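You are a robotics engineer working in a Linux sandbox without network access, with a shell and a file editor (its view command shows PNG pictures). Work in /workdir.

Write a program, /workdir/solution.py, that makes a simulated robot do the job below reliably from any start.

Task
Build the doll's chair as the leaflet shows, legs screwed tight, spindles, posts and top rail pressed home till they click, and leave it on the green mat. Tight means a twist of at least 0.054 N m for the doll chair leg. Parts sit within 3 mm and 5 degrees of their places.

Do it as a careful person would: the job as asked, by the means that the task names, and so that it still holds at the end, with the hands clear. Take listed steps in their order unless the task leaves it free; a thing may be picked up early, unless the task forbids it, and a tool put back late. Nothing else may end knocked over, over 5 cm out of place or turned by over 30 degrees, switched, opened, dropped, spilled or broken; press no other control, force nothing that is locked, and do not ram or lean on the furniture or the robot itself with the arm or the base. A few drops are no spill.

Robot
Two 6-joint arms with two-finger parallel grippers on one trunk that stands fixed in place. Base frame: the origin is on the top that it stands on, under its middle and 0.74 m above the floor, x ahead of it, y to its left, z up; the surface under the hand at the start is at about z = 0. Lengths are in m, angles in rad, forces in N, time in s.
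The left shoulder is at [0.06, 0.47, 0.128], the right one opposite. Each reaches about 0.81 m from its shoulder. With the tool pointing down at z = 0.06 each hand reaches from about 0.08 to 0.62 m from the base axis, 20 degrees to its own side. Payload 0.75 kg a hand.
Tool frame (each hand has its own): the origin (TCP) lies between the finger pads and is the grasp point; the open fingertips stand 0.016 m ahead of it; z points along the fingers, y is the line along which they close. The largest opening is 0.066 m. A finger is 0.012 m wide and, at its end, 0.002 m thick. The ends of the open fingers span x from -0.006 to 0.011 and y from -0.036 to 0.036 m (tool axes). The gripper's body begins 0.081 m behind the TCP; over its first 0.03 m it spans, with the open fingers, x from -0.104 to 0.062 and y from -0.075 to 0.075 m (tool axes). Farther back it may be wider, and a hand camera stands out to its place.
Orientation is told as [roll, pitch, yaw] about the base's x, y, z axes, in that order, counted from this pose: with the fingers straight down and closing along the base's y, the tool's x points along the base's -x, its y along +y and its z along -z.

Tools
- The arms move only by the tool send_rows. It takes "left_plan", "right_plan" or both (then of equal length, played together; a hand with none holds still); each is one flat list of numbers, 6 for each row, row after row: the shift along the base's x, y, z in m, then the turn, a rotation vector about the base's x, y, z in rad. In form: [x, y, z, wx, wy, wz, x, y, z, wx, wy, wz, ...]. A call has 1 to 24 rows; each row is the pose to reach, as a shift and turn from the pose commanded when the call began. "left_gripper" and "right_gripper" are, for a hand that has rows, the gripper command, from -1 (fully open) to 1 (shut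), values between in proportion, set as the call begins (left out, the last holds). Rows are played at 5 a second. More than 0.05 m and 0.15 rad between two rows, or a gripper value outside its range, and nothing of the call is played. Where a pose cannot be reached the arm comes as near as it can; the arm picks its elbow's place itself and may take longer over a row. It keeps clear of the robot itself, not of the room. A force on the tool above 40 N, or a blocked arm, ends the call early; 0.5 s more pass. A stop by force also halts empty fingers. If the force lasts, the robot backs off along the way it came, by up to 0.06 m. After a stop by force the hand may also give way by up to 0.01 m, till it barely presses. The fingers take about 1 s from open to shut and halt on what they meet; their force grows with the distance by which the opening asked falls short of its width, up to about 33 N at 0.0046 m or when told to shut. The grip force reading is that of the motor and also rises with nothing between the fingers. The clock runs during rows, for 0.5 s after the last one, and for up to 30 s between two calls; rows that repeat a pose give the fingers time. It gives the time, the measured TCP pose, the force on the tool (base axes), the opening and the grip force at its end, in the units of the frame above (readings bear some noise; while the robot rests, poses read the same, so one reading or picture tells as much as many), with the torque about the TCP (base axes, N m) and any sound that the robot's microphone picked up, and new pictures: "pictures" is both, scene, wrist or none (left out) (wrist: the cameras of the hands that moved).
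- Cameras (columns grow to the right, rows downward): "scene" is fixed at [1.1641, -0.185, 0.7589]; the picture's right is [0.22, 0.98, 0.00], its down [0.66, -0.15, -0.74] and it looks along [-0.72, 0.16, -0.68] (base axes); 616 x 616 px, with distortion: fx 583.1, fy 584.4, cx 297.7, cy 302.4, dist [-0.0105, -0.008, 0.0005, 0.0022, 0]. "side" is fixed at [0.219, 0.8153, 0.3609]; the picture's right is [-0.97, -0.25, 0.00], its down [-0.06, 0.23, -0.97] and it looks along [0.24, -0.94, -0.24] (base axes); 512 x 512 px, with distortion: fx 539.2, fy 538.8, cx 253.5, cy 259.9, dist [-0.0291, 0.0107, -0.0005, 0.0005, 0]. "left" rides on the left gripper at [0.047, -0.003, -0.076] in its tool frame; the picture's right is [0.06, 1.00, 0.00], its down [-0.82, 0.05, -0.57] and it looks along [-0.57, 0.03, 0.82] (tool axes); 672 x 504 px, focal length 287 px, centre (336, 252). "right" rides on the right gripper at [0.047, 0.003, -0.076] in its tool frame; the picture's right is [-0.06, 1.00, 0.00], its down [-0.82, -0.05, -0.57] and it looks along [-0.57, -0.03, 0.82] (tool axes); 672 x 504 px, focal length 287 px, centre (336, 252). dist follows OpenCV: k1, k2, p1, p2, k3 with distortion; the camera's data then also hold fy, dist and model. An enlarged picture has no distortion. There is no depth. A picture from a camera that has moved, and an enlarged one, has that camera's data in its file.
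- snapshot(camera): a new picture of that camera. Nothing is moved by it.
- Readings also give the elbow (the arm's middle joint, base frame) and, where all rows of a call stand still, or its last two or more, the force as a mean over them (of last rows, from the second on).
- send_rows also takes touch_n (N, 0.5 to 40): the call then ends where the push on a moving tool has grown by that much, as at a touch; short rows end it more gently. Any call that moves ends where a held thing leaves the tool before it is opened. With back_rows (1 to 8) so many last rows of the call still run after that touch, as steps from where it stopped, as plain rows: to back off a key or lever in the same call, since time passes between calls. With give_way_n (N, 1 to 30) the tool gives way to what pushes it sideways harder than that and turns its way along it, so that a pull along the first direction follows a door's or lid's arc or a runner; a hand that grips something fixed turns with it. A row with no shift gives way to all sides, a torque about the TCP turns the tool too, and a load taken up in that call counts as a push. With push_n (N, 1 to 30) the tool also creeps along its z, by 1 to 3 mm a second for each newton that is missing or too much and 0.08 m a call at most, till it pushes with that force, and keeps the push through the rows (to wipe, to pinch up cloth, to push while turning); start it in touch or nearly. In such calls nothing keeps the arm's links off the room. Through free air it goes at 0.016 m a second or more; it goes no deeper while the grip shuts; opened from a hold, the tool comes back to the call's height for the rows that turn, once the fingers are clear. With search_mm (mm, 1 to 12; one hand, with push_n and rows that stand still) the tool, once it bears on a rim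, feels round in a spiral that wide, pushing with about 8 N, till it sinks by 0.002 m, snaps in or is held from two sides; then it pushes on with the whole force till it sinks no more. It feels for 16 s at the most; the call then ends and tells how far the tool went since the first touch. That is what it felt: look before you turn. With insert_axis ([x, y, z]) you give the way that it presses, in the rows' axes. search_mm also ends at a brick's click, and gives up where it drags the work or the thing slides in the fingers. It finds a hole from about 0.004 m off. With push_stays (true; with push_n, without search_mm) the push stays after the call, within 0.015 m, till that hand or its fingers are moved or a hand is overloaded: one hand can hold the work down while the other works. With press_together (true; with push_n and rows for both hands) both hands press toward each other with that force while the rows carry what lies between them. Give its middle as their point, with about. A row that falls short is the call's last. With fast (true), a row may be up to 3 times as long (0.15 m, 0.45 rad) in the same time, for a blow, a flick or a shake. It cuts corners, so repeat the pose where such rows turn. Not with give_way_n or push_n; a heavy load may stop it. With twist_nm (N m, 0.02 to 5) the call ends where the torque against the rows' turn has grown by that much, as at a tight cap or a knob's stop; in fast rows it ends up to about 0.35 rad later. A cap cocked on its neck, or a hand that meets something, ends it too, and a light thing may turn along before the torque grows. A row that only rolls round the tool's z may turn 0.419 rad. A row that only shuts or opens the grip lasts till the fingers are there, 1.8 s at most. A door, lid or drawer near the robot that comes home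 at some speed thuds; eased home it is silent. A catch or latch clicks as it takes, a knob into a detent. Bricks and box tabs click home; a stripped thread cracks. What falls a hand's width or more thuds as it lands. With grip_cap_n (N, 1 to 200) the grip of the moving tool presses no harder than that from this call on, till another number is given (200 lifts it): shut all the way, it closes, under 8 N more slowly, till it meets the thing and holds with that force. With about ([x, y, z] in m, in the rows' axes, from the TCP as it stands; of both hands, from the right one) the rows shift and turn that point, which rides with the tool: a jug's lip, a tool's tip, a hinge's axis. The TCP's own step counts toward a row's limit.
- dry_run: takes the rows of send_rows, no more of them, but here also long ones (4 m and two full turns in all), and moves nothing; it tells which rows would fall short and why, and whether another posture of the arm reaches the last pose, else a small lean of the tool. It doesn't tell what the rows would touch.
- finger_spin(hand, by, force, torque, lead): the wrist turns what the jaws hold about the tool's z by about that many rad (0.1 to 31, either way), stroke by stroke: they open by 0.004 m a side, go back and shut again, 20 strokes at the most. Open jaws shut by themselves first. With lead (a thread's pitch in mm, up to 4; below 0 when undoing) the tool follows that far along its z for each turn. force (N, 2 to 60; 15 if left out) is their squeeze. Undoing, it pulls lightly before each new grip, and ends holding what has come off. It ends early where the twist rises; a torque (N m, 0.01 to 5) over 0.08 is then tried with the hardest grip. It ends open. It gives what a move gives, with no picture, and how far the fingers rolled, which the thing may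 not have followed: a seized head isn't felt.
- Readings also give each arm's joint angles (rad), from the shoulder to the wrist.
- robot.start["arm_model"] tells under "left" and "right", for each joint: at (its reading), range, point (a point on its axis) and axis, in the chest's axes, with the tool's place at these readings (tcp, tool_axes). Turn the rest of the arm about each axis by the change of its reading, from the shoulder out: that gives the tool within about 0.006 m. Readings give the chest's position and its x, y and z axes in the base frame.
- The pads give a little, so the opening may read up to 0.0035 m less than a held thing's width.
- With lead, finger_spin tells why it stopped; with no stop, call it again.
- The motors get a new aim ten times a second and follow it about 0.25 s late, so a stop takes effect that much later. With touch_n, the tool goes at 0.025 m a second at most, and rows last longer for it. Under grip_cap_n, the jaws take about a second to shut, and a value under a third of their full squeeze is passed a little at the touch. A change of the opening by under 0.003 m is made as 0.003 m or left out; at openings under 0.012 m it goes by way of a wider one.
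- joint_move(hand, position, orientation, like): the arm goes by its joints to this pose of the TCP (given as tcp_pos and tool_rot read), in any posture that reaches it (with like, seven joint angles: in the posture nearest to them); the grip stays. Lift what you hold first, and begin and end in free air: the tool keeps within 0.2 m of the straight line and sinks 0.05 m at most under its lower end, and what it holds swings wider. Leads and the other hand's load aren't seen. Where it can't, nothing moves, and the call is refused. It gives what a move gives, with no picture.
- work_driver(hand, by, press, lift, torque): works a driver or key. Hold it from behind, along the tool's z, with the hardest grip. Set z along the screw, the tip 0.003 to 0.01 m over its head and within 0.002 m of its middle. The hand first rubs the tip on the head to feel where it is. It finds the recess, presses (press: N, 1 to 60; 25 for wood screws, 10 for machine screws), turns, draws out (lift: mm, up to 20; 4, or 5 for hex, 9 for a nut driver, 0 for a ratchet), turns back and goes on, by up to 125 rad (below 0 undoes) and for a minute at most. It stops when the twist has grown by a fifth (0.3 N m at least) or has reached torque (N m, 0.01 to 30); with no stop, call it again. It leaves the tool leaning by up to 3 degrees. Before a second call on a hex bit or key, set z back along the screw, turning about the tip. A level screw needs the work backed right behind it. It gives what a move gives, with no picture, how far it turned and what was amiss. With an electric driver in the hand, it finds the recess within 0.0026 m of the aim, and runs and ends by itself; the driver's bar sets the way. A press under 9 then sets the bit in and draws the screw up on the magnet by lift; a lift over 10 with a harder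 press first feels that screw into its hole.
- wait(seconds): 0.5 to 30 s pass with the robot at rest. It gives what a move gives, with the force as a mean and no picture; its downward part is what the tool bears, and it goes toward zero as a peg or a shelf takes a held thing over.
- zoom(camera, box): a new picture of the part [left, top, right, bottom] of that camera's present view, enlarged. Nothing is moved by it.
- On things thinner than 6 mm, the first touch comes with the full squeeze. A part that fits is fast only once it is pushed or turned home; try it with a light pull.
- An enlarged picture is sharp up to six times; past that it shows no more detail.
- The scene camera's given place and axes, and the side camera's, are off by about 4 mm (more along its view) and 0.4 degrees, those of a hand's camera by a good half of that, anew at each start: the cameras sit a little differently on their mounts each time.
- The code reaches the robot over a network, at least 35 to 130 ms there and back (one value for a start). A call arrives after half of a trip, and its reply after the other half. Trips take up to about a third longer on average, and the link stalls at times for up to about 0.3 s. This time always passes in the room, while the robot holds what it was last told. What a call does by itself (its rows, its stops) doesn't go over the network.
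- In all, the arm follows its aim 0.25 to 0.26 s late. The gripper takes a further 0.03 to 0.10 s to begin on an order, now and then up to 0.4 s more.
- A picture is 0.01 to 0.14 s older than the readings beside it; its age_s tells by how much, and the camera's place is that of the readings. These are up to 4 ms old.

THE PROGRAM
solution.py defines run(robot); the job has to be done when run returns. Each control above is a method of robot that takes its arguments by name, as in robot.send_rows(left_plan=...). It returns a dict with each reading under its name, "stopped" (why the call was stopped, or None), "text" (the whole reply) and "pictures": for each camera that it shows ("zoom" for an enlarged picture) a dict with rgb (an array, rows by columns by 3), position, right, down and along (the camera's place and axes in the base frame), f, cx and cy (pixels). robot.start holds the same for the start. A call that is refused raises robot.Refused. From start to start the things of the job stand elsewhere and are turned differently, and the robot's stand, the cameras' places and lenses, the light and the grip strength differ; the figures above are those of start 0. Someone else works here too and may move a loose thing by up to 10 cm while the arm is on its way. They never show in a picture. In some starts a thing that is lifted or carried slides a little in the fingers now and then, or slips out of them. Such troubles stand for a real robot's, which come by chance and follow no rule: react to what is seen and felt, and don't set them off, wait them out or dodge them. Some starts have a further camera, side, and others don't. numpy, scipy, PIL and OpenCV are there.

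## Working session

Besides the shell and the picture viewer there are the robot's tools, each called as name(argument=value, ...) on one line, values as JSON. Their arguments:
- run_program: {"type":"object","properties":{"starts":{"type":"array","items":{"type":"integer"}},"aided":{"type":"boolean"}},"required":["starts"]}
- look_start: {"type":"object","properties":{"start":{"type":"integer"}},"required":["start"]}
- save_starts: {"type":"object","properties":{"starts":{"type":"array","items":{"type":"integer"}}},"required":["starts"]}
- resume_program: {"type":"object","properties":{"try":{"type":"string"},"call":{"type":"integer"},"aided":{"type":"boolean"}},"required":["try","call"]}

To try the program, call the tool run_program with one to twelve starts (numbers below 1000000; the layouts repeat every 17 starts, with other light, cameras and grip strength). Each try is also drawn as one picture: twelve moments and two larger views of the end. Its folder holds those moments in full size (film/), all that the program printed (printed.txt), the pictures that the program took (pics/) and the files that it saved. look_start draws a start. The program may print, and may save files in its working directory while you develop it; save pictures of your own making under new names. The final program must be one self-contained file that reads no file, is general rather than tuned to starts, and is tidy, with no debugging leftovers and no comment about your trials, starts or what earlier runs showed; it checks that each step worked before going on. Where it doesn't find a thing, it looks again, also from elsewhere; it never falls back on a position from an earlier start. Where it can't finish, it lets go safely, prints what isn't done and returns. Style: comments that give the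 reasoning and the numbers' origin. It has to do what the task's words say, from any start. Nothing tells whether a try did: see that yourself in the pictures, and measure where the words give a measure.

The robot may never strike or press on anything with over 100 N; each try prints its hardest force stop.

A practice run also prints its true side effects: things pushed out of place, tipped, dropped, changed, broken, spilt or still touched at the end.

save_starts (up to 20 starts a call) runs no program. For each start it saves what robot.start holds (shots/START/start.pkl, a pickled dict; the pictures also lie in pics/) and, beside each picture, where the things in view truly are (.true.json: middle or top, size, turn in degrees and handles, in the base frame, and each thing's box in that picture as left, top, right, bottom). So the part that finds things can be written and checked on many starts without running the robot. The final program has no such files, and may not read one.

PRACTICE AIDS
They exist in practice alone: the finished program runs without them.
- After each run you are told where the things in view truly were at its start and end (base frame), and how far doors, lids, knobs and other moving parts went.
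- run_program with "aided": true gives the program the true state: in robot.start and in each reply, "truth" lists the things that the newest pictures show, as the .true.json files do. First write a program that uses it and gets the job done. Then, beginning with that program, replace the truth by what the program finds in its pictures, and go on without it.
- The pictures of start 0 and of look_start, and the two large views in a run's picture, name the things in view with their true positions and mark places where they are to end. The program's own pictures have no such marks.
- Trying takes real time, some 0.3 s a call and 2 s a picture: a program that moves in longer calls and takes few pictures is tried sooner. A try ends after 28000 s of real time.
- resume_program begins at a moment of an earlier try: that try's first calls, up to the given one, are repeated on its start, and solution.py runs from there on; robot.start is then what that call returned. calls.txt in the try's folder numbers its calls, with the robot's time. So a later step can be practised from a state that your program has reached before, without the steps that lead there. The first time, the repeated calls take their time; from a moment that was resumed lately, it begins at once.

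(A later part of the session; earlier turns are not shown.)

```bash
cd /workdir && cat src/d_view.py src/e_fit.py src/f_parts.py src/g_survey.py
```

```text
# ---------------------------------------------------------------- pictures

def camera_pose(data):
    u, _, vt = np.linalg.svd(np.array([data["right"], data["down"], data["along"]], float).T)
    return pose(data["position"], u @ vt)


class FixedCamera:
    SPREAD = np.r_[0.004, 0.004, 0.008, [0.007] * 3]  # of its place and axes, as given

    def __init__(self, start, name):
        self.name, self.given = name, camera_pose(start["pictures"][name])
        self.correct(np.zeros(6))
        self.lens = Picture(start["pictures"][name], self)

    def correct(self, errors):
        self.errors = errors

    def stance(self, given):
        return None

    def camera(self, q=None):
        return self.given @ stepped(np.eye(4), self.errors)


class Picture:
    def __init__(self, data, owner):
        self.rgb = np.asarray(data["rgb"])[..., :3].astype(np.float32)
        self.owner, self.stance = owner, owner.stance(camera_pose(data))
        self.T = owner.camera(self.stance)
        self.focal = np.array([data["f"], data.get("fy", data["f"])])
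        self.centre = np.array([data["cx"], data["cy"]]) - 0.5  # array indices count from a pixel's middle
        self.dist = np.array(data.get("dist", np.zeros(5)), float)
        self.size = np.array(self.rgb.shape[1::-1])
        self.blockers = np.zeros((0, 4))  # balls of the arms, which hide what is behind them

    def shade(self):
        """Logarithm of the colours: an edge then reads alike in light and in shadow."""
        return np.log(cv2.GaussianBlur(self.rgb, (0, 0), 1.0) + 40)

    @property
    def eye(self):
        return self.T[:3, 3]

    def placed(self, T):
        """The same picture with its camera at another pose."""
        other = copy.copy(self)
        other.T = T
        return other

    def distort(self, flat):
        k1, k2, p1, p2, k3 = self.dist
        x, y = flat[..., 0], flat[..., 1]
        r = np.minimum(x * x + y * y, 1.5)
        gain = 1 + r * (k1 + r * (k2 + r * k3))
        return np.stack([x * gain + 2 * p1 * x * y + p2 * (r + 2 * x * x),
                         y * gain + 2 * p2 * x * y + p1 * (r + 2 * y * y)], axis=-1)

    def project(self, points):
        seen = apply(inv(self.T), points)
        flat = seen[..., :2] / np.maximum(seen[..., 2:], 1e-4)
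        return (self.distort(flat) if self.dist.any() else flat) * self.focal + self.centre

    def rays(self, pixels):
        flat = wanted = (np.asarray(pixels, float) - self.centre) / self.focal
        for _ in range(4):
            flat = flat + wanted - self.distort(flat)
        return unit(np.concatenate([flat, np.ones_like(flat[..., :1])], axis=-1)) @ self.T[:3, :3].T

    def at_height(self, pixels, z):
        rays = self.rays(pixels)
        return self.eye + rays * ((z - self.eye[2]) / rays[..., 2:])

    def inside(self, pixels, margin=2):
        return np.all((pixels > margin) & (pixels < self.size - 1 - margin), axis=-1)

    def pixel(self, point):
        """Width of a pixel at that point."""
        return apply(inv(self.T), point)[..., 2] / self.focal[0]


def sample(image, pixels):
    pixels = np.asarray(pixels, np.float32)
    flat = pixels.reshape(pixels.shape[0], -1, 2)
    found = cv2.remap(image, flat, None, cv2.INTER_LINEAR, borderMode=cv2.BORDER_REPLICATE)
    return found.reshape(pixels.shape[:-1] + image.shape[2:])


def peaks(score, least, apart):
    """Row and column of local maxima, the best first."""
    top = cv2.dilate(score, np.ones((2 * apart + 1,) * 2, np.uint8))
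    found = np.argwhere((score >= top) & (score > least))
    return found[np.argsort(-score[tuple(found.T)])]


def find_discs(picture, plane, extent, radius):
    """Middles of round patches that are lighter and warmer than the dark paint around them, on the
    xy plane of a pose. The picture is first redrawn as seen square to that plane."""
    warm = picture.rgb @ np.float32([1, 1, -0.9])
    warm = np.log(cv2.GaussianBlur(np.maximum(warm, 0), (0, 0), 0.8) + 25)
    cell = radius / 10
    ticks = np.arange(-extent, extent, cell)
    grid = np.stack([*np.meshgrid(ticks, ticks), np.zeros((len(ticks),) * 2)], axis=-1)
    flat = cv2.GaussianBlur(sample(warm, picture.project(apply(plane, grid))), (0, 0), 0.8)
    slope = np.stack(np.gradient(flat)[::-1], axis=-1)
    slope /= np.linalg.norm(slope, axis=-1, keepdims=True) + 0.02
    offsets = np.stack(np.meshgrid(*[np.arange(-14.0, 15)] * 2), axis=-1)
    rim = np.exp(-0.5 * (np.linalg.norm(offsets, axis=-1) - 10) ** 2)
    kernel = -unit(offsets) * (rim / rim.sum())[..., None]
    score = sum(cv2.filter2D(slope[..., i], -1, kernel[..., i]) for i in (0, 1))
    spokes = np.array([level(a) for a in np.linspace(0, 2 * np.pi, 48, endpoint=False)])
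    along = radius * np.linspace(0.78, 1.3, 27)
    found = []
    for row, column in peaks(score, 0.3, 12)[:16]:
        middle = grid[row, column]
        for _ in range(2):
            pixels = picture.project(apply(plane, middle + spokes[:, None] * along[:, None]))
            fall = np.maximum(-np.diff(sample(np.exp(warm), pixels), axis=1), 0)
            fall = np.maximum(fall - 0.5 * fall.max(1, keepdims=True), 0) + 1e-9
            edge = fall @ (along[1:] + along[:-1]) / 2 / fall.sum(1)
            # Until the camera is calibrated the redrawn disc is an ellipse.
            terms = np.c_[spokes[:, :2], np.ones(48), spokes[:, 0] * spokes[:, 1], spokes[:, 0] ** 2 - 0.5]
            weight = np.ones(48)
            for _ in range(6):
                fit = np.linalg.lstsq(terms * weight[:, None], edge * weight, rcond=None)[0]
                miss = np.abs(edge - terms @ fit) / max(0.02 * radius, 0.3 * picture.pixel(plane[:3, 3]))
                weight = 1 / (1 + miss ** 2)
            middle = middle + np.r_[fit[:2], 0]
        if np.mean(miss < 1.5) > 0.7 and picture.inside(pixels).all():
            found.append(apply(plane, middle))
    return np.reshape(found, (-1, 3))


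# ---------------------------------------------------------------- outline fitting
# A shape is a list of convex solids, each its corner points and its tone (-1 dark, 1 light).

def outline(picture, solids, blockers, count=220):
    """Points on the visible outline of solids, their outward normals in the picture and tones."""
    hulls = []
    for corners, _ in solids:
        pixels = picture.project(corners)
        order = cv2.convexHull(pixels.astype(np.float32), returnPoints=False)[:, 0]
        sides = np.roll(pixels[order], -1, axis=0) - pixels[order]
        hulls.append((corners[order], pixels[order], unit(sides[:, ::-1] * [1, -1]), np.linalg.norm(sides, axis=1)))
    spacing = max(sum(hull[3].sum() for hull in hulls) / count, 2.0)
    depths = [norm(corners.mean(0) - picture.eye) for corners, _ in solids]
    found = []
    for i, (corners, _, normals, lengths) in enumerate(hulls):
        run = np.r_[0, np.cumsum(lengths)]
        at = np.arange(spacing / 2, run[-1], spacing)
        side = np.searchsorted(run, at) - 1
        share = ((at - run[side]) / lengths[side])[:, None]
        points = corners[side] * (1 - share) + np.roll(corners, -1, axis=0)[side] * share
        pixels = picture.project(points)
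        seen = picture.inside(pixels)
        for j, (_, rim, outward, _) in enumerate(hulls):
            if j != i and (solids[j][1] == solids[i][1] or depths[j] < depths[i]):
                seen &= (((pixels + normals[side])[:, None] - rim) * outward).sum(-1).max(1) > 0
        found.append(np.c_[points, normals[side], np.full(len(at), solids[i][1])][seen])
    found = np.vstack(found)
    found = found[in_sight(picture.eye, found[:, :3], blockers)]
    return found[:, :3], found[:, 3:5], found[:, 5]


def in_sight(eye, points, blockers):
    """Which points no ball (rows of x, y, z, radius) hides from the eye."""
    centres, radii = blockers[:, :3] - eye, blockers[:, 3]
    outside = np.linalg.norm(centres, axis=1) > radii + 0.004  # a hand's camera sits inside its own ball
    centres, radii = centres[outside], radii[outside]
    along = np.clip(unit(points - eye) @ centres.T, 0, np.linalg.norm(points - eye, axis=1)[:, None])
    square = (centres * centres).sum(1) - 2 * along * (unit(points - eye) @ centres.T) + along ** 2
    return np.all(square > radii ** 2, axis=1)


def edges_across(picture, pixels, normals, tones, reach, keep=5):
    """Offsets (pixels) and strengths (0 to 1) of the clearest edges along each normal."""
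    steps = np.arange(-reach - 1.0, reach + 2)
    shade = sample(picture.shade, pixels[:, None] + normals[:, None] * steps[:, None])
    slope = shade[:, 2:] - shade[:, :-2]
    size = np.linalg.norm(slope, axis=2) / np.sqrt(3)
    before, here, after = size[:, :-2], size[:, 1:-1], size[:, 2:]
    # A dark part is mostly darker than its ground, but gloss can turn that round.
    expected = slope[:, 1:-1].sum(2) * tones[:, None] < 0
    strength = (here >= before) * (here > after) * here ** 2 / (here ** 2 + 0.1 ** 2) * np.where(expected, 1, 0.4)
    offsets = steps[2:-2] + np.clip(0.5 * (after - before) / np.maximum(2 * here - before - after, 1e-6), -1, 1)
    best = np.argsort(-strength, axis=1)[:, :keep]
    return np.take_along_axis(offsets, best, 1), np.take_along_axis(strength, best, 1)


def freedoms(T, shifts=(), spins=(), about=None):
    """Columns of shift and turn by which a pose may be off: one standard deviation each."""
    lever = T[:3, 3] - (T[:3, 3] if about is None else about)
    return np.array([np.r_[s, 0, 0, 0] for s in shifts] + [np.r_[np.cross(w, lever), w] for w in spins]).T


def fit_shape(shape, T, free, pictures):
    """The pose near T at which the shape's outline lies best on the edges of the pictures, and for
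    each picture the share of the outline that found an edge."""
    draw, x = np.random.default_rng(0), np.zeros(free.shape[1])
    for stage in range(3):
        now = stepped(T, free @ x)
        solids, parts = [(apply(now, corners), tone) for corners, tone in shape], []
        for index, picture in enumerate(pictures):
            points, normals, tones = outline(picture, solids, picture.blockers)
            if len(points) < 12:
                continue
            pixels = picture.project(points)
            moves = free[:3].T[:, None] + np.cross(free[3:].T[:, None], points - now[:3, 3])
            slopes = ((picture.project(points + 0.01 * moves) - pixels) * normals).sum(-1).T * 100
            spread = np.linalg.norm(slopes, axis=1).max()
            reach = int(6 + (2.5, 0.4, 0)[stage] * spread)
            parts.append((slopes, *edges_across(picture, pixels, normals, tones, reach),
                          np.full(len(points), max(1.5, (0.3, 0.08, 0)[stage] * spread)), np.full(len(points), index)))
        if not parts:
            return T, np.zeros(len(pictures))
        slopes, offsets, strengths, widths, source = (np.concatenate(column) for column in zip(*parts))

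        def support(trials, width):
            gaps = offsets - ((trials - x) @ slopes.T)[..., None]
            return strengths * np.exp(-0.5 * (gaps / width[:, None]) ** 2)

        def best(trials, width, count):
            score = support(trials, width).max(-1).sum(-1) - 0.5 * (trials ** 2).sum(1)
            return trials[np.argsort(-score)[:count]]

        trials = x + (1.1, 0.15, 0)[stage] * draw.normal(size=((900, 100, 1)[stage], len(x)))
        trials = best(np.vstack([x, trials]), widths, 14)
        for share in np.linspace(0, 1, 10):
            width = widths ** (1 - share) * 0.8 ** share
            weights = support(trials, width)
            weights *= weights == weights.max(-1, keepdims=True)
            weights /= width[:, None] ** 2
            normal = np.einsum("ni,tn,nj->tij", slopes, weights.sum(-1), slopes, optimize=True) + np.eye(len(x))
            trials = x + np.linalg.solve(normal, ((weights * offsets).sum(-1) @ slopes - x)[..., None])[..., 0]
        trials = best(trials, np.full(len(widths), 1.2), 1)
        hits = support(trials, np.full(len(widths), 2.0))[0].max(-1)
        x = trials[0]
    return stepped(T, free @ x), np.array([hits[source == i].sum() / max((source == i).sum(), 1) for i in range(len(pictures))])


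# ---------------------------------------------------------------- the parts
# All sizes were measured in calibrated close-ups of the kit.

MAT_TOP = 0.005
SEAT_SIZE = np.array([0.1632, 0.139, 0.022])
# Seat frame: origin in its middle, y to the back, z up when the chair stands.
INSERTS = np.array([[0.058, -0.048, -0.011], [-0.058, -0.048, -0.011], [0.052, 0.04, -0.011], [-0.052, 0.04, -0.011]])
INSERT_RADIUS = 0.007
HOLES = np.array([[0.1186 * np.sin(a), 0.1186 * np.cos(a) - 0.063, 0.011] for a in np.linspace(-0.58, 0.58, 7)])
HOLE_RADIUS = 0.005
ARC_RADIUS, ARC_ANGLE = 0.1186, 0.637  # the rail's middle line: its radius and half its angle
FLIPPED = rot(EX * np.pi)


def ring(radius, z, count=20):
    return np.array([radius * level(a) + z * EZ for a in np.linspace(0, 2 * np.pi, count, endpoint=False)])


def lathed(profile, tone):
    """A convex solid from pairs of height and radius in mm."""
    return np.vstack([ring(radius, z) for z, radius in profile]) / 1000, tone


class Part:
    """A thing with a pose: on the table, or riding with a parent (an arm or the seat)."""
    name, shape, beads = "", [], np.zeros((0, 4))

    def __init__(self, T):
        self.parent, self.local = None, T

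    @property
    def T(self):
        return self.local if self.parent is None else self.parent.T @ self.local

    @T.setter
    def T(self, T):
        self.local = T if self.parent is None else inv(self.parent.T) @ T

    def attach(self, parent):
        T, self.parent = self.T, parent
        self.T = T

    def rides_with(self, other):
        return self is other or self.parent is other or isinstance(self.parent, Part) and self.parent.parent is other

    def balls(self, T=None):
        return np.c_[apply(self.T if T is None else T, self.beads[:, :3]), self.beads[:, 3]]

    def corners(self):
        return apply(self.T, np.vstack([corners for corners, _ in self.shape]))

    def obstacle(self):
        return balls(self.balls())


class Rod(Part):
    """Frame: origin at the tip that goes into the seat, z along it."""
    length = shank = girth = width = 0.0  # whole length, of the tip, greatest radius, width in the grip

    @property
    def ends(self):
        return apply(self.T, [[0, 0, 0], [0, 0, self.length]])

    def obstacle(self):
        a, b = apply(self.T, [[0, 0, self.girth], [0, 0, self.length - self.girth / 2]])
        return capsule(a, b, self.girth)


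class Leg(Rod):
    name, length, shank, girth, width = "leg", 0.132, 0.007, 0.0105, 0.0165
    shape = [lathed([(7, 9.7), (29, 10.5), (131.5, 8.3)], -1)]
    beads = beads((0, 0, 0.01), (0, 0, 0.124), 0.0105, 9)


TOP_TENON = lathed([(116, 3), (120.5, 3), (124, 1.2)], 1)


class Spindle(Rod):
    name, length, shank, girth, width = "spindle", 0.124, 0.008, 0.0054, 0.0083
    shape = [lathed([(8, 4.8), (48, 5.4), (116, 4.0)], -1), TOP_TENON, lathed([(0, 2.3), (1.5, 3.5), (8, 3.5)], 1)]
    beads = beads((0, 0, 0.005), (0, 0, 0.119), 0.0055, 15)


class Post(Rod):
    name, length, shank, girth, width = "post", 0.124, 0.008, 0.0074, 0.012
    shape = [lathed([(8, 6.6), (48, 7.4), (116, 6.0)], -1), TOP_TENON, lathed([(0, 3.3), (1.5, 4.5), (8, 4.5)], 1)]
    beads = beads((0, 0, 0.007), (0, 0, 0.117), 0.0075, 12)


def seat_rim(z, inset=0.0):
    """The seat's outline: corners rounded by 42 mm at the back and 20 mm at the front."""
    half, points = SEAT_SIZE[:2] / 2, []
    for k, (signs, radius) in enumerate((((1, 1), 0.042), ((-1, 1), 0.042), ((-1, -1), 0.02), ((1, -1), 0.02))):
        middle = np.r_[(half - radius) * signs, z]
        points += [middle + (radius - inset) * level(a) for a in (k + np.linspace(0, 1, 9)) * np.pi / 2]
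    return np.array(points)


class Seat(Part):
    name = "seat"
    shape = [(np.vstack([seat_rim(-0.011, 0.0015), seat_rim(-0.0095), seat_rim(0.0095), seat_rim(0.011, 0.0015)]), -1)]
    beads = np.vstack([beads((-x, y, 0), (x, y, 0), 0.012, 8)
                       for x, y in zip([0.068, 0.071, 0.071, 0.071, 0.071, 0.068, 0.05], np.linspace(-0.059, 0.059, 7))])

    def obstacle(self):
        return block(self.T, SEAT_SIZE)


def on_arc(angle):
    return ARC_RADIUS * np.array([np.sin(angle), np.cos(angle) - 1, 0])


def rail_piece(*angles):
    pillar, tone = lathed([(-15, 8.2), (13, 8.2), (15, 6.2)], -1)
    return np.vstack([pillar + on_arc(angle) for angle in angles]), tone


class Rail(Part):
    """Frame: origin half way up at the top of its arc, which bulges toward y."""
    name, width, height = "rail", 0.0164, 0.03
    shape = [rail_piece(a, a + ARC_ANGLE / 4) for a in np.arange(-4, 4) * ARC_ANGLE / 4]
    beads = np.array([np.r_[on_arc(a) + EZ * z, 0.009] for a in np.linspace(-ARC_ANGLE, ARC_ANGLE, 15) for z in (-0.007, 0.007)])


class Tray(Part):
    """Frame: origin under its middle; the rack stands toward -y."""
    name, width, half, floor, height = "tray", 0.005, np.array([0.125, 0.145]), 0.006, 0.016

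    def obstacle(self):
        back = inv(self.T)

        def distance(p):
            p = apply(back, p)
            outside = (np.abs(p[..., :2]) - self.half).max(-1)
            rim = np.maximum(np.abs(outside + self.width / 2) - self.width / 2, p[..., 2] - self.height)
            return np.minimum(rim, np.maximum(outside, p[..., 2] - self.floor))
        return distance


# ---------------------------------------------------------------- calibration

def upturned_seat(x, y, yaw):
    return pose([x, y, MAT_TOP + SEAT_SIZE[2] / 2], rot(EZ * yaw) @ FLIPPED)


def flat_place(T):
    return np.array([T[0, 3], T[1, 3], heading(T[:3, 0])])


def pair_up(expected, found, slip, tolerance):
    """Index pairs of expected and found points that agree after one common shift up to slip."""
    best = (0.0, np.zeros(0, int), np.zeros(0, int))
    for shift in (found[None] - expected[:, None]).reshape(-1, 3):
        gaps = np.linalg.norm((expected + shift)[:, None] - found, axis=2)
        near = np.flatnonzero(gaps.min(1) < tolerance)
        score = len(near) - gaps.min(1)[near].mean() / tolerance / 2 - norm(shift) / slip / 2
        if norm(shift) < slip and score > best[0]:
            best = (score, near, gaps.argmin(1)[near])
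    return best[1:]


class Survey:
    """Fits the errors of both arms and all cameras to sightings of the seat's brass inserts."""

    def __init__(self, owners):
        self.owners, self.sightings, self.places = owners, [], []

    def add(self, picture, points, pixels):
        """Points of the seat frame were seen at these pixels, with the seat at its latest place."""
        where = apply(upturned_seat(*self.places[-1]), points)
        # A pose reading errs by 0.15 mm and 0.5 mrad, for all points of a picture alike.
        noise = 0.15 ** 2 * np.eye(pixels.size)
        if picture.stance is not None:
            for step in np.diag([0.00015] * 3 + [0.0005] * 3):
                change = (picture.placed(stepped(picture.T, step)).project(where) - picture.project(where)).ravel()
                noise += np.outer(change, change)
        whiten = np.linalg.inv(np.linalg.cholesky(noise))
        self.sightings.append((picture, points, pixels, whiten, len(self.places) - 1))

    def misses(self):
        seats = [upturned_seat(*place) for place in self.places]
        return [whiten @ (p.placed(p.owner.camera(p.stance)).project(apply(seats[k], points)) - pixels).ravel()
                for p, points, pixels, whiten, k in self.sightings]

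    def solve(self, rounds):
        cuts = np.cumsum([len(owner.SPREAD) for owner in self.owners])

        def residuals(x):
            *errors, places = np.split(x, cuts)
            for owner, part in zip(self.owners, errors):
                owner.correct(part * owner.SPREAD)
            self.places = list(places.reshape(-1, 3) * 0.01)
            miss = np.concatenate(self.misses())
            return np.r_[miss / (1 + (miss / 3) ** 2) ** 0.25, x[:cuts[-1]]]

        x = np.concatenate([owner.errors / owner.SPREAD for owner in self.owners] + [np.ravel(self.places) / 0.01])
        residuals(least_squares(residuals, x, max_nfev=rounds, x_scale=100.0).x)
```

```bash
cd /workdir && cat src/i_cell.py src/j_skills.py
```

```text
# ---------------------------------------------------------------- the work cell

PARKED = np.array([0, -0.3, 1.7, 0, 1.2, 0])


class Cell:
    """The arms, the cameras and what is known about the things on the table."""

    def __init__(self, robot):
        self.robot, self.parts, self.fixtures = robot, [], []
        self.left, self.right = Arm(self, "left"), Arm(self, "right")
        self.scene = FixedCamera(robot.start, "scene")
        self.survey = Survey([self.left, self.right, self.scene])
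        self.draw = np.random.default_rng(1)
        self.seat = self.mat = None

    def call(self, name, **arguments):
        reply = getattr(self.robot, name)(**arguments)
        self.left.read(reply)
        self.right.read(reply)
        return reply

    def other(self, arm):
        return self.left if arm is self.right else self.right

    def things(self, arm, but=()):
        """What the arm must keep off, apart from the other arm."""
        return self.fixtures + [part.obstacle() for part in self.parts if not part.rides_with(arm) and part not in but]

    def obstacles(self, arm, but=()):
        return self.things(arm, but) + [balls(self.other(arm).balls())]

    def blockers(self, but=()):
        """Balls of all that may hide the parts named from a camera."""
        arms = [np.column_stack(arm.body(arm.q, np.vstack([PALM, finger_balls(arm.opening)]))) for arm in (self.left, self.right)]
        return np.vstack(arms + [part.balls() for part in self.parts if part not in but])

    def look(self, owner, points=None, margin=0.01):
        """A new picture, enlarged on the points if there are any."""
        if points is None:
            return Picture(self.call("snapshot", camera=owner.name)["pictures"][owner.name], owner)
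        view, points = owner.lens.placed(owner.camera()), np.reshape(points, (-1, 3))
        pixels = view.project(points)
        low, high = np.clip([pixels.min(0), pixels.max(0)], 0, view.size)
        share = np.max((high - low + 2 * margin / abs(view.pixel(points.mean(0)))) / view.size)
        span = view.size * np.clip(share, 1 / 6, 0.95)  # sharp up to six times
        corner = np.clip((low + high - span) / 2, 0, view.size - span)
        box = [int(round(v)) for v in (*corner, *(corner + span))]
        return Picture(self.call("zoom", camera=owner.name, box=box)["pictures"]["zoom"], owner)

    def travel(self, arm, q, margin=0.03, **options):
        if q is None:
            raise Trouble(f"the {arm.name} arm cannot reach that far")
        arm.follow(arm.spaced(arm.route(arm.q, q, self.obstacles(arm), margin)), **options)

    def park(self, arm):
        self.travel(arm, PARKED)

    def viewpoints(self, arm, points, ranges, dips, count, obstacles):
        """Random free postures whose camera has the points in its picture, clear of its own fingers,
        from a range of distances and of angles below the level."""
        middle, hand, found = points.mean(0), arm.hand_balls, []
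        fingers = finger_balls(arm.opening) + [0, 0, 0, 0.003]
        for _ in range(60 * count):
            axes = tool_axes(heading(middle - arm.shoulder) + self.draw.uniform(-1.2, 1.2),
                             self.draw.uniform(max(1.1 - dips[1], 0), 1.7 - dips[0]), self.draw.uniform(-3, 3))
            sight = axes @ unit([self.draw.uniform(-0.6, -0.15), self.draw.uniform(-0.25, 0.25), 1])
            T = pose(middle - sight * self.draw.uniform(*ranges) - axes @ arm.mount[:3, 3], axes)
            q = arm.posture(T) if dips[0] < np.arcsin(-sight[2]) < dips[1] else None
            if q is None or q[4] < 0.35 or abs(q[3]) > 1.6:
                continue
            view = arm.lens.placed(T @ arm.mount)
            if (view.inside(view.project(points), 20).all() and in_sight(arm.mount[:3, 3], apply(inv(T), points), fingers).all()
                    and arm.clearance(q, obstacles, hand) > 0.04):
                found.append(q)
                if len(found) == count:
                    break
        return found

    def calibrate(self, arm, count=10):
        """Look at the inserts from postures that differ as much as they can."""
        choice = self.viewpoints(arm, apply(self.seat.T, INSERTS), (0.2, 0.36), (0.55, 1.6), 80, self.obstacles(arm))
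        chosen = [min(choice, key=lambda q: abs(q[5]) + abs(q[3]))]
        while len(chosen) < count:
            chosen.append(max(choice, key=lambda q: min(norm((q - c) * [3, 3, 2, 1.5, 1.5, 0.5]) for c in chosen)))
        seen = 0
        for q in sorted(chosen, key=lambda q: q[5]):
            self.travel(arm, q, 0.04)
            inserts = apply(self.seat.T, INSERTS)
            picture = self.look(arm, inserts, 0.025 if seen else 0.05)
            found = find_discs(picture, pose(inserts.mean(0)), 0.14, INSERT_RADIUS)
            mine, theirs = pair_up(inserts, found, 0.045, 0.015)
            if len(mine) >= 3:
                seen += 1
                self.survey.add(picture, INSERTS[mine], picture.project(found[theirs]))
                if seen in (1, 3):
                    self.survey.solve(6)
                    self.seat.T = upturned_seat(*self.survey.places[-1])
        self.survey.solve(20)
        self.seat.T = upturned_seat(*self.survey.places[-1])
        return seen

    def watch(self, arm, points, but, busy):
        """Bring the arm's camera to where it sees the points past all but the parts named, and is clear
        of the balls busy. Best is a near view at a right angle to the scene camera's."""
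        middle, obstacles = points.mean(0), self.obstacles(arm) + [balls(busy)]
        worker = self.other(arm)
        blockers = np.vstack([busy[:len(worker.body(worker.q, PALM)[1])]] + [part.balls() for part in self.parts if part not in but])
        across = unit(middle - self.scene.camera()[:3, 3])

        def worth(q):
            eye = arm.camera(q)[:3, 3]
            return (3 * in_sight(eye, points, blockers + [0, 0, 0, 0.003]).mean() - abs(unit(middle - eye) @ across)
                    - 2 * norm(middle - eye) - 0.12 * norm(q - arm.q))

        choice = self.viewpoints(arm, points, (0.2, 0.38), (0.2, 0.9), 40, obstacles)
        if not choice:
            raise Trouble(f"the {arm.name} camera finds no view")
        self.travel(arm, max(choice, key=worth))

    def fit(self, parts, T, free, pictures):
        """The pose near T of the first of the parts, with the others riding on it, and its quality."""
        back, blockers = inv(parts[0].T), self.blockers(parts)
        shape = [(apply(back @ part.T, corners), tone) for part in parts for corners, tone in part.shape]
        for picture in pictures:
            picture.blockers = blockers
        return fit_shape(shape, T, free, pictures)

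    @property
    def work(self):
        """The seat and all that has been fitted to it."""
        return [self.seat] + [part for part in self.parts if part.parent is self.seat]

    def place_work(self, pictures, about=None):
        """Find the work's place on the table anew by its outline, and finer by its open holes. It may
        have swung round a point."""
        seat, best = self.seat, (0.0,)
        for spread, swing in [(0.003, 0), (0.008, 0)] + [(0.008, a) for a in (0.2, -0.2, 0.4, -0.4, 0.6, 0.8)]:
            T = turned(seat.T, EZ * swing, seat.T[:3, 3] if about is None else about)
            T, quality = self.fit(self.work, T, freedoms(T, [EX * spread, EY * spread], [EZ * 10 * spread]), pictures)
            best = max(best, (quality.mean(), T), key=lambda b: b[0])
            if best[0] > 0.5:
                break
        self.note("work", mm(difference(best[-1], seat.T)), round(best[0], 2), swing)
        if best[0] < 0.38:
            return False
        T = best[1]
        if abs(T[2, 2]) < 0.9:
            seat.T = T
            return True
        marks, radius = (HOLES, HOLE_RADIUS) if T[2, 2] > 0 else (INSERTS, INSERT_RADIUS)
        marks, slopes, misses = apply(T, marks), [np.eye(3) * [0.2, 0.2, 0.02]], [np.zeros(3)]
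        for picture in pictures:
            weight = 1 / np.hypot(1, picture.pixel(marks[0]) / 0.0004)
            for disc in find_discs(picture, pose(marks.mean(0)), 0.1, radius):
                mark = min(marks, key=lambda m: norm(m - disc))
                if norm(mark - disc) < 0.003:
                    slopes.append(weight * np.c_[np.eye(2), np.cross(EZ, mark - T[:3, 3])[:2]])
                    misses.append(weight * (disc - mark)[:2])
        x, y, yaw = np.linalg.lstsq(np.vstack(slopes), np.concatenate(misses), rcond=None)[0]
        self.note("discs", len(slopes) - 1, mm([x, y, yaw]))
        seat.T = stepped(T, np.array([x, y, 0, 0, 0, yaw]))
        return True

    def place_held(self, arm, part, pictures, spread=1.0):
        """Find how a part sits in the fingers: it can slide along the pads and swing about their normal."""
        x, y, z = arm.T[:3, :3].T * spread
        T, quality = self.fit([part], part.T, freedoms(part.T, [x * 0.003, y * 0.001 / spread, z * 0.003],
                                              [x * 0.015, y * 0.06, z * 0.015], arm.T[:3, 3]), pictures)
        self.note("held", mm(difference(T, part.T)), quality.round(2))
        if np.sort(quality)[-2] < 0.3:
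            return False
        part.T = T
        return True


# ---------------------------------------------------------------- handling

BACK = pose([0, 0, -0.05])  # a grip is approached and left along the fingers
HOVER = 0.035


def spin(angle):
    return pose(axes=rot(EZ * angle))


def rod_grip(height, tilt, depth=0.0):
    """Tool pose in a rod's frame; the rod passes at that height, depth ahead of the TCP."""
    axes = tool_axes(0, tilt)
    return pose(EZ * height - axes[:, 2] * depth, axes)


class Hands(Cell):
    """Skills that need one arm to work and the other to watch or hold."""

    def best_spin(self, arm, T, grip, obstacles, opening, angles):
        """Rating and tool pose of the best turn of a grip about the z axis of a part at T."""
        def rating(G):
            return arm.rate([G @ BACK, G, shifted(G, EZ * HOVER)], obstacles, opening)
        options = [T @ spin(angle) @ grip for angle in angles]
        ratings = [rating(G) for G in options]
        return max(ratings), options[int(np.argmax(ratings))]

    def plan_grip(self, arm, part, goal, grips, angles):
        """Rating and tool pose in which to take a part so that it can be put at the goal. Grips are
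        tool poses in the part's frame, each with its merit."""
        obstacles, best = self.things(arm, [part]), (0.0, None)
        for grip, merit in sorted(grips, key=lambda g: -g[1]):
            if merit <= best[0]:
                break
            pick, G = self.best_spin(arm, part.T, grip, obstacles, part.width + 0.02, angles)
            if pick * merit > best[0]:
                place, _ = self.best_spin(arm, goal, grip, obstacles, part.width + 0.004, angles)
                best = max(best, (min(pick, place) * merit, G), key=lambda b: b[0])
                self.note("grip", round(merit, 2), round(pick, 2), round(place, 2))
        return best

    def pick(self, arm, part, G, force):
        """Take a part in the tool pose G, after a last look from close by."""
        grip = inv(part.T) @ G
        self.travel(arm, arm.posture(G @ BACK), **arm.jaws(part.width + 0.02))
        pictures = [self.look(owner, part.corners(), 0.025) for owner in (arm, self.scene)]
        T, quality = self.fit([part], part.T, freedoms(part.T, [EX * 0.006, EY * 0.006, EZ * 0.001], [EX * 0.005, EY * 0.005]), pictures)
        self.note("pick", mm(difference(T, part.T)), quality.round(2))
        self.keep("pick", pictures, [part], T)
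        if quality[0] < 0.3:
            raise Trouble(f"the {part.name} is not where it was")
        part.T = T
        arm.glide(T @ grip, 0.008)
        arm.settle(T @ grip, tolerance=0.001, tries=4)
        arm.grip(0, force, 6)
        self.note("opening", arm.opening)
        if abs(arm.opening - part.width) > 0.004:
            raise Trouble(f"the fingers missed the {part.name}")
        part.attach(arm)
        arm.glide(shifted(arm.T, EZ * HOVER), 0.006)

    def carried_to(self, arm, part, T):
        """The tool pose that puts a held rod at T with the least turn."""
        now = part.T
        G = turned(arm.T, between(now[:3, 2], T[:3, 2]), now[:3, 3])
        return shifted(G, T[:3, 3] - now[:3, 3])

    def offer(self, arm, part, mouth, angles):
        """Hold a part over its place (mouth: its pose in the seat's frame as it first touches) and
        measure both with the scene camera and the other hand's."""
        helper, T = self.other(arm), self.seat.T @ mouth
        rating, G = self.best_spin(arm, T, inv(part.local), self.things(arm), part.width + 0.004, angles)
        if rating <= 0:
            raise Trouble(f"no room to fit the {part.name}")
        q = arm.posture(shifted(G, EZ * HOVER))
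        points = T[:3, 3] + np.outer([0, HOVER, HOVER + 0.03, HOVER + 0.06, HOVER + 0.09], EZ)
        self.watch(helper, points, [part, self.seat], arm.balls(q))
        self.travel(arm, q)
        arm.settle(shifted(G, EZ * HOVER), tolerance=0.002, tries=2)
        self.inspect(arm, part)

    def inspect(self, arm, part):
        both = np.vstack([part.corners(), self.seat.corners()])
        pictures = [self.look(owner, both) for owner in (self.scene, self.other(arm))]
        if not self.place_work(pictures):
            raise Trouble("the seat is not where it was")
        pictures.append(self.look(arm, part.corners()))
        found = any(self.place_held(arm, part, pictures, spread) for spread in (1, 4))
        self.keep("inspect", pictures, [part] + self.work)
        if not found:
            raise Trouble(f"the {part.name} is not in the fingers")

    def enter(self, arm, rod, mouth, depth):
        """Lower a held rod until its tip has sunk that far into its hole."""
        for _ in range(3):
            T = self.seat.T @ mouth
            G, tip = self.carried_to(arm, rod, T), rod.local[:3, 3]
            arm.glide(shifted(G, EZ * 0.008))
            arm.settle(shifted(G, EZ * 0.008), tip, 0.001, 3)
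            miss = arm.settle(shifted(G, EZ * 0.003), tip)
            arm.glide(shifted(G, -EZ * (depth + 0.003)), 0.002, free=False)
            sunk = T[2, 3] - rod.T[2, 3]
            self.note("enter", mm([miss, sunk]), mm(rod.T[:3, 3] - T[:3, 3]))
            if sunk > 0.55 * depth:
                self.inspect(arm, rod)
                off = apply(inv(self.seat.T @ mouth), rod.T[:3, 3])
                self.note("entered", mm(off))
                if norm(off[:2]) < 0.003 and off[2] < -0.4 * depth:
                    return
            arm.glide(shifted(G, EZ * 0.02))
            self.inspect(arm, rod)
        raise Trouble(f"the {rod.name} does not go into its hole")

    def release(self, arm, part, play):
        """Open the fingers by some play and draw them off."""
        arm.grip(arm.opening + play)
        arm.glide(arm.T @ BACK, 0.007)

    def hold_down(self, arm, spots, busy, force):
        """Press the seat to the table with the fingertips, at the best of some spots on it, keeping
        clear of the balls busy."""
        obstacles, options = self.things(arm, [self.seat]) + [balls(busy)], []
        for spot, merit in spots:
            for tilt in (0.4, 0.7, 1.0):
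                for aside in np.linspace(-0.9, 0.9, 7):
                    axes = tool_axes(heading(spot - arm.shoulder) + aside, tilt)
                    G = pose(spot - axes @ [0.008, 0, FINGERTIP], axes)  # that corner of a tip is the lowest
                    options.append((arm.rate([shifted(G, EZ * 0.03), G], obstacles, 0.014) * merit * (1 - 0.1 * abs(aside)), spot, G))
        rating, spot, G = max(options, key=lambda option: option[0])
        self.note("hold", round(rating, 2), mm(spot))
        if rating <= 0:
            raise Trouble("no room to hold the seat")
        self.travel(arm, arm.posture(shifted(G, EZ * 0.03)), 0.02, **arm.jaws(0.014))
        arm.glide(shifted(G, EZ * 0.008))
        arm.settle(shifted(G, EZ * 0.004), tolerance=0.002, tries=3)
        arm.glide(G, 0.002, free=False)
        arm.command([arm.aim + share * arm.lean(spot, -EZ * force) for share in (0.3, 0.6, 1)])
        self.note("held down", mm(difference(arm.T, G)[:3]))
        if arm.T[2, 3] < G[2, 3] - 0.005:
            raise Trouble("the fingertips missed the seat")

    def let_up(self, arm):
        arm.glide(shifted(arm.T, EZ * 0.03), 0.008)
```

```bash
cd /workdir && cat src/k_job.py devtools.py e2.py build.py
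```

```text
# ---------------------------------------------------------------- the job

ROUND = np.radians(np.arange(0, 360, 10))
LEG_GRIP = 0.112  # above the stud's tip
LEG_GRIPS = [(rod_grip(height, tilt, depth), merit - 0.1 * tilt) for tilt in np.arange(0.4, 1.35, 0.15)
             for height, depth, merit in ((0.114, 0.002, 1), (0.122, 0.007, 0.7))]  # the second reaches farther


def leg_place(insert, depth):
    """Pose of a leg in the seat's frame with its stud that deep in an insert."""
    return pose(insert + EZ * depth, FLIPPED)


class Job(Hands):

    def over_leg(self, arm, T):
        """Posture for a grip from straight above on a leg at T, the wrist's roll at 0, or None."""
        return arm.posture(pose(apply(T, EZ * LEG_GRIP), tool_axes(heading(T[:3, 3] - arm.shoulder))))

    def fit_leg(self, leg, insert):
        arm = self.right
        mouth = leg_place(insert, 0)
        _, G = self.plan_grip(arm, leg, self.seat.T @ mouth, LEG_GRIPS, ROUND)
        if G is None:
            raise Trouble("no grip on the leg")
        self.pick(arm, leg, G, 25)
        self.offer(arm, leg, mouth, ROUND)
        self.enter(arm, leg, mouth, 0.004)
        leg.parent, leg.local = self.seat, leg_place(insert, 0.004)
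        self.release(arm, leg, 0.016)

    def screw(self, leg, insert):
        arm, helper = self.right, self.left
        G = arm.forward(self.over_leg(arm, leg.T))
        self.travel(arm, arm.posture(shifted(G, EZ * 0.05)), 0.02, **arm.jaws(0.036))
        sweep = np.vstack([np.column_stack(arm.body(arm.posture(G @ spin(a)), arm.hand_balls)) for a in np.linspace(-2.9, 2.9, 14)])
        spots = [(spot, min(norm(spot - leg.T[:3, 3]) / 0.1, 1)) for spot in apply(self.seat.T, THUMB_SPOTS)]
        self.hold_down(helper, spots, sweep, 8)
        pictures = [self.look(owner, self.seat.corners(), 0.03) for owner in (self.scene, arm)]
        self.place_work(pictures)
        self.keep("screw", pictures, self.work)
        G = arm.forward(self.over_leg(arm, leg.T))
        arm.glide(shifted(G, EZ * 0.008), 0.008)
        arm.settle(shifted(G, EZ * 0.004))
        arm.glide(G, 0.002)
        self.wind(arm)
        self.note("wound", mm(difference(arm.T, G)[:3]), self.true(leg))
        leg.local = leg_place(insert, leg.shank)
        arm.grip(0.034)
        self.let_up(helper)
        arm.glide(arm.T @ BACK, 0.01)

    def wind(self, arm):
        """Turn a leg in, stroke by stroke, until it resists. The thread takes three turns, so only the
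        last half turn goes in short steps. Held with 13 N a leg slips at about 0.18 N m, which is three
        times what is asked and cannot strip the thread."""
        angle, resisted = 0.0, 0
        push = arm.lean(arm.T[:3, 3], -EZ * 3)  # on the first stroke, so that the thread catches
        while angle < 6 * 2 * np.pi:
            if angle == 0 or arm.aim[5] > 2.7:
                arm.grip(0.028, rows=3)
                arm.roll(-2.8 - arm.aim[5])
                arm.grip(0, 13, 6)
                if abs(arm.opening - Leg.width) > 0.004:
                    raise Trouble("the leg is not between the fingers")
                if angle == 0:
                    arm.command([arm.aim + push])
            step = min(0.04 if resisted else max(16.5 - angle, 0.3), 2.8 - arm.aim[5])
            arm.roll(step)
            if angle == 0:
                arm.command([arm.aim - 2 * push])
            angle += step
            # The motor's torque and the joint's lag (10 N m / rad, 0.007 rad when free) tell the same.
            twist = (-arm.twist + STIFFNESS[5] * (arm.aim[5] - arm.q[5] - 0.01)) / 2
            resisted = resisted + 1 if twist > 0.09 else 0
            self.note("wind", round(angle, 2), round(-arm.twist, 2), round(twist, 2), arm.opening)
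            if resisted == 3:
                return
        raise Trouble("the leg does not get tight")

    def plan_move(self, arms, grips, paths):
        """The best arm, grip and path by which to move the work. Grips are tool poses in the seat's
        frame with their part and merit; paths are lists of seat poses with their merit."""
        seat, best = self.seat, (0.0,)
        for arm in arms:
            around = self.things(arm, self.work)
            for grip, part, merit in grips:
                G = seat.T @ grip
                first = merit * arm.rate([G @ BACK, G], self.things(arm, [part]), part.width + 0.02)
                for path, worth in sorted(paths, key=lambda p: -p[1]):
                    if first * worth <= best[0]:
                        break
                    poses = [G] + [T @ grip for T in path]
                    rating = min(first, merit * arm.rate(poses + [poses[-1] @ BACK], around, part.width + 0.01)) * worth
                    if rating > best[0]:
                        best = (rating, arm, grip, part, path)
        self.note("move", round(best[0], 2))
        if len(best) == 1:
            raise Trouble("no way to move the chair")
        return best[1:]

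    def slide_path(self, place, turn):
        """Seat poses that slide it to a place on the table while it turns."""
        T = self.seat.T
        step = np.r_[(place - T[:3, 3])[:2], 0, 0, 0, turn]
        return [stepped(T, share * step) for share in np.linspace(0, 1, 7)[1:]]

    def turn_seat(self, merit):
        """Turn the upturned seat by a tight leg to a pose of greater merit. It goes clockwise, the way
        that tightens the leg."""
        arm, paths = self.right, []
        for turn in np.radians(np.arange(0, 181, 10)):
            path = self.slide_path(self.mat[:3, 3], -turn)
            paths.append((path, merit(path[-1]) * (1 - 0.03 * turn)))
        grips = [(leg.local @ spin(a) @ rod_grip(LEG_GRIP, 0), leg, 1) for leg in self.work[1:] for a in ROUND[::3]]
        arm, grip, leg, path = self.plan_move([arm], grips, paths)
        G = self.seat.T @ grip
        self.stand_by(arm, grip, path)
        self.travel(arm, arm.posture(G @ BACK), 0.02, **arm.jaws(leg.width + 0.02))
        arm.glide(G, 0.008)
        arm.grip(0, 200, 5)
        for _ in range(2):
            grip = inv(self.seat.T) @ arm.T
            arm.glide([shifted(T @ grip, EZ * 0.002) for T in path], 0.012, free=False)
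            self.seat.T = path[-1]
            if not self.place_work(self.look_at_work(self.left), arm.T[:3, 3]):
                raise Trouble("the seat is not where it should be")
            # The fingers may have met the leg's corners and gone round to its flats, leaving the seat behind.
            behind = difference(path[-1], self.seat.T)
            path = self.slide_path(path[-1][:3, 3], behind[5])
            if norm(behind[:2]) < 0.008 or arm.posture(path[-1] @ inv(self.seat.T) @ arm.T) is None:
                break
        self.release(arm, leg, 0.018)

    def look_at_work(self, *arms):
        corners = np.vstack([part.corners() for part in self.work])
        pictures = [self.look(owner, corners, 0.03) for owner in (self.scene,) + arms]
        self.keep("work", pictures, self.work)
        return pictures

    def stand_by(self, arm, grip, path):
        """Bring the other arm to watch while this one moves the work along a path."""
        back = inv(self.seat.T)
        work = [part.balls(T @ back @ part.T) for part in self.work for T in path]
        hand = [arm.balls(arm.posture(T @ grip)) for T in path[::-1] + [self.seat.T]]
        self.watch(self.other(arm), apply(path[-1], INSERTS), self.work, np.vstack(hand + work))

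    def draw_tray(self):
        """The leaflet stands under the right upper arm, which comes down on it when it stretches for the
        farthest leg. So the tray is taken by its rim and drawn 3 cm nearer, well within what may be."""
        arm, tray, options = self.right, self.tray, []
        pull = -0.034 * level(heading(tray.T[:3, 3] - arm.shoulder))
        rim = tray.half - tray.width / 2
        spots = [(x, rim[1], 0) for x in np.arange(0.04, 0.11, 0.01)] + [(rim[0], y, np.pi / 2) for y in np.arange(0.09, 0.13, 0.01)]
        for x, y, angle in spots:
            for half_turn in (0, np.pi):
                G = tray.T @ pose([x, y, tray.floor + 0.003 + FINGERTIP], tool_axes(angle + half_turn))
                lever = abs(np.cross(G[:3, 3] - tray.T[:3, 3], unit(pull))[2])  # would swing the tray
                rating = min(arm.rate([G @ BACK, G], self.things(arm, [tray]), 0.026),
                             arm.rate([G, shifted(G, pull)], self.fixtures, 0.026))
                options.append((rating * (1 - 6 * lever), G))
        rating, G = max(options, key=lambda option: option[0])
        self.note("tray", round(rating, 2), mm(apply(inv(tray.T), G[:3, 3])))
        if rating <= 0:
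            raise Trouble("no grip on the tray")
        self.travel(arm, arm.posture(G @ BACK), 0.02, **arm.jaws(0.026))
        arm.glide(shifted(G, EZ * 0.012))
        arm.settle(shifted(G, EZ * 0.006), tolerance=0.002, tries=3)
        arm.glide(G, 0.002)
        arm.grip(0, 20, 6)
        self.note("rim", arm.opening, mm(difference(arm.T, G)[:3]))
        before = arm.T[:3, 3]
        arm.glide(shifted(G, pull), 0.003, free=False)
        tray.T = shifted(tray.T, (arm.T[:3, 3] - before) * [1, 1, 0])
        self.note("drawn", mm(arm.T[:3, 3] - before), self.true(tray))
        self.release(arm, tray, 0.012)

    def ease(self, T, insert):
        """From 1 down to 0 as an insert of a seat at T gets too far for a hand that points straight down."""
        return float(np.clip((0.56 - norm((apply(T, insert) - self.right.shoulder)[:2])) / 0.06, 0, 1))

    def loose(self, kind, arm):
        """Parts of a kind that are not fitted yet, the nearest to the arm first."""
        found = [part for part in self.parts if isinstance(part, kind) and part.parent is not self.seat]
        return sorted(found, key=lambda part: norm(part.T[:3, 3] - arm.shoulder))

    def fit_legs(self):
        arm, free = self.right, list(INSERTS)
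        far = self.loose(Leg, arm)[-1]
        if max(self.best_spin(arm, far.T, grip, self.fixtures, 0.03, ROUND)[0] * merit for grip, merit in LEG_GRIPS) < 0.3:
            self.draw_tray()
        while free:
            def best(T):
                return max(self.ease(T, insert) for insert in free)
            if len(free) < 4 and best(self.seat.T) < 0.5:
                self.turn_seat(best)
            insert = free.pop(int(np.argmax([self.ease(self.seat.T, insert) for insert in free])))
            leg = self.loose(Leg, arm)[0]
            self.fit_leg(leg, insert)
            self.screw(leg, insert)


THUMB_SPOTS = np.array([(x, y, -0.011) for x, y in ((0, -0.055), (0.028, -0.055), (-0.028, -0.055), (0, 0.055), (0.022, 0.055), (-0.022, 0.055),
                                                    (0.066, 0), (-0.066, 0), (0.066, -0.015), (-0.066, -0.015), (0, 0))])
import pickle, time, numpy as np
import lib
from lib import *
np.set_printoptions(legacy='1.25',suppress=True,linewidth=200)
class Rec:
    """robot wrapper that logs every call"""
    def __init__(s,robot,log=False):
        s.r=robot; s.start=robot.start; s.Refused=robot.Refused; s.log=log
        s.f=open('log.pkl','wb'); pickle.dump(('start',{},robot.start,0),s.f); s.n=0; s.truth=robot.start.get('truth'); s.t=robot.start['t']
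    def __getattr__(s,name):
        def f(**k):
            t=time.time(); s.n+=1
            r=getattr(s.r,name)(**k)
            if r.get('truth'): s.truth=r['truth']
            s.t=r.get('t',s.t)
            x=[l for l in r['text'].split('\n') if l and not l.startswith(('left','right','chest','t:','stops so far','pic','zoom','truth'))]
            if x and name not in('zoom','snapshot'): print('   >>',s.n,name,x,file=LOG,flush=True)
            pickle.dump((name,k,{a:b for a,b in r.items() if a!='pictures' or s.log},time.time()-t),s.f); s.f.flush()
            return r
        return f
class _Log:
    f=None
    def write(s,t):
        s.f=s.f or open('notes.txt','w'); s.f.write(t)
    def flush(s): s.f.flush()
LOG=_Log()
def readlog(d):
    import glob
    f=open(glob.glob(f'/workdir/runs/{d}/log.pkl')[0],'rb'); L=[]
    while True:
        try: L.append(pickle.load(f))
        except EOFError: return L
def truth_pose(t):
    R=rot(EZ*np.radians(t['yaw']))
    if t.get('tilt',0)>90: R=R@rot(EX*np.pi)
    return pose(t.get('centre',t.get('top')),R)
def leaflet_obst(c,yaw):
    T=pose([c[0],c[1],0],rot(EZ*np.radians(yaw)))  # front is -y
    a=np.arctan2(0.261,0.142)
    return [block(T@pose([0,-0.024,0.1335],rot(EX*a)),[0.42,0.297,0.002]),block(T@pose([0,0.03,0.06]),[0.42,0.13,0.12])]
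def truth_fixtures(truth):
    O=[lambda p:p[...,2], capsule([0,0,0],[0,0,1.1],0.045)]
    for t in named(truth,'leaflet'): O+=leaflet_obst(t['centre'],t['yaw'])
    return O
def truth_parts(cell,truth):
    cell.truth0=truth; cell.fixtures=truth_fixtures(truth)
    cell.seat=Seat(truth_pose(named(truth,'seat')[0])); cell.parts=[cell.seat]; cell.mat=truth_pose(named(truth,'mat')[0])
    for n,K in (('chair leg',Leg),('thin',Spindle),('post',Post)):
        cell.parts+=[K(pose(np.array(t['centre'])-EZ*K.length/2)) for t in named(truth,n)]
    cell.parts+=[Rail(truth_pose(t)@pose([0,0.0115,0])) for t in named(truth,'rail')]
    legs=named(truth,'chair leg'); g=pose(np.mean([l['centre'] for l in legs],0)*[1,1,0],truth_pose(dict(legs[0],tilt=0))[:3,:3])
    cell.tray=Tray(g@pose([0,.048,0]))
    for p in cell.parts:
        if p.name in('leg','rail'): p.attach(cell.tray)
    cell.parts.append(cell.tray)
def guarded(f):
    def run(robot):
        import traceback
        try: f(Rec(robot))
        except Exception as e: print('FAIL',repr(e)[:200],[f'{t.name}:{t.lineno}' for t in traceback.extract_tb(e.__traceback__)[1:]])
    return run
def save_state(cell,name):
    r,f=cell.robot,cell.fixtures; cell.robot=cell.fixtures=None
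    if len(cell.survey.sightings)>0 and name!='cal': cell.survey.sightings=[]
    pickle.dump(cell,open(name+'.pkl','wb')); cell.robot,cell.fixtures=r,f
    print('state',name,'after call',r.n,'t',r.t)
def load_state(path,robot):
    cell=pickle.load(open('/workdir/runs/'+path+'.pkl','rb')); cell.robot=robot; cell.fixtures=truth_fixtures(cell.truth0)
    cell.left.read(robot.start); cell.right.read(robot.start); return cell
def mm(v): return np.round(np.asarray(v)*1e3,1).tolist()
def named(T,n): return [t for t in T if n in t['name']]
def stash(p,name):
    p=copy.copy(p); p.rgb=p.rgb.astype(np.uint8); p.owner=None; p.__dict__.pop('shade',0); pickle.dump(p,open(name+'.pic','wb'))
def unstash(path):
    p=pickle.load(open('/workdir/runs/'+path+'.pic','rb')); p.rgb=p.rgb.astype(np.float32); p.blockers=getattr(p,'blockers',np.zeros((0,4))); return p
def overlay(p,shape,T,col=(255,0,255),im=None):
    im=p.rgb[...,::-1].astype(np.uint8).copy() if im is None else im
    pts,_,_=outline(p,[(apply(T,c),t) for c,t in shape],p.blockers)
    for u in p.project(pts): cv2.circle(im,(int(round(u[0]*16)),int(round(u[1]*16))),16,col,-1,cv2.LINE_AA,4)
    return im
def row(ims):
    h=max(i.shape[0] for i in ims); return np.hstack([np.pad(i,((0,h-i.shape[0]),(0,0),(0,0))) for i in ims])
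def _note(s,*a): print(f'[{s.robot.n} {s.robot.t:.0f}s]',*a,file=LOG,flush=True)
def _keep(s,tag,pictures,parts=(),T=None):
    ims=[]
    for p in pictures:
        im=p.rgb[...,::-1].astype(np.uint8).copy(); q=copy.copy(p); q.blockers=np.zeros((0,4))
        for k,part in enumerate(parts): overlay(q,part.shape,T if T is not None and k==0 else part.T,(255,0,255) if k==0 else (0,255,0),im)
        ims.append(im)
    cv2.imwrite(f'k{s.robot.n:04d}_{tag}.jpg',row(ims),[cv2.IMWRITE_JPEG_QUALITY,88])
def _true(s,part):
    """truth entry nearest to the part (needs an aided run)"""
    if not s.robot.truth: return None
    s.look(s.scene)
    key={'leg':'chair leg','spindle':'thin'}.get(part.name,part.name); c=part.corners() if part.shape else part.T[None,:3,3]; c=(c.min(0)+c.max(0))/2
    t=min(named(s.robot.truth,key),key=lambda t:norm(t['centre']-c),default=None)
    return t and (t['centre'],t['yaw'],t.get('tilt'),t['foot_top_z'])
Cell.note=_note; Cell.keep=_keep; Cell.true=_true; lib.mm=mm
def begin(robot):
    cell=Job(robot); truth_parts(cell,robot.start['truth']); cell.survey.places.append(flat_place(cell.seat.T))
    L,R=cell.left,cell.right
    for a in (L,R): a.swing(a.inverse(shifted(a.T,[0,0,0.02]),a.q))
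    for a in (L,R): cell.park(a)
    ins=apply(cell.seat.T,INSERTS); p=cell.look(cell.scene,ins,0.03)
    f=find_discs(p,pose(ins.mean(0)),0.14,INSERT_RADIUS); i,j=pair_up(ins,f,0.03,0.01)
    cell.survey.add(p,INSERTS[i],p.project(f[j])); T0=cell.seat.T
    for a in (L,R):
        n=cell.calibrate(a); cell.note(a.name,n)
        if a is L: cell.park(a)
    cell.note('rms',[round(float(np.sqrt(np.mean(m**2))),1) for m in cell.survey.misses()],'seat',mm(flat_place(cell.seat.T)-flat_place(T0)))
    cell.survey.sightings=[]
    return cell
LEAF={1:([0.15,-0.25],135),6:([0.19,-0.29],140)}
class Fake:
    def __init__(s,n):
        import glob,json
        s.start=pickle.load(open(f'/workdir/shots/{n}/start.pkl','rb')); s.n=s.t=0; T=[]
        for f in sorted(glob.glob(f'/workdir/shots/{n}/pics/*.true.json')):
            for t in json.load(open(f))['things']:
                if not any(t['name']==u['name'] and t.get('centre')==u.get('centre') for u in T): T.append(t)
        s.truth=T
def fake_cell(n):
    r=Fake(n); c=Job(r); truth_parts(c,r.truth); c.left.q=c.right.q=PARKED; return c
SHOTS=(0,1,2,3,5,6,8,10,12,13,14,15,16)
import sys; sys.path.insert(0,'/workdir')
from devtools import *
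@guarded
def run(robot):
    cell=begin(robot); R=cell.right; save_state(cell,'cal')
    cell.fit_legs(); cell.note(cell.true(cell.seat)); save_state(cell,'legs')
import sys,glob
files=sorted(glob.glob('/workdir/src/[a-y]_*.py'))
extra=sys.argv[1:]
txt=''.join(open(f).read() for f in files+extra)
open('/workdir/solution.py','w').write(txt)
open('/workdir/lib.py','w').write(''.join(open(f).read() for f in files))
```

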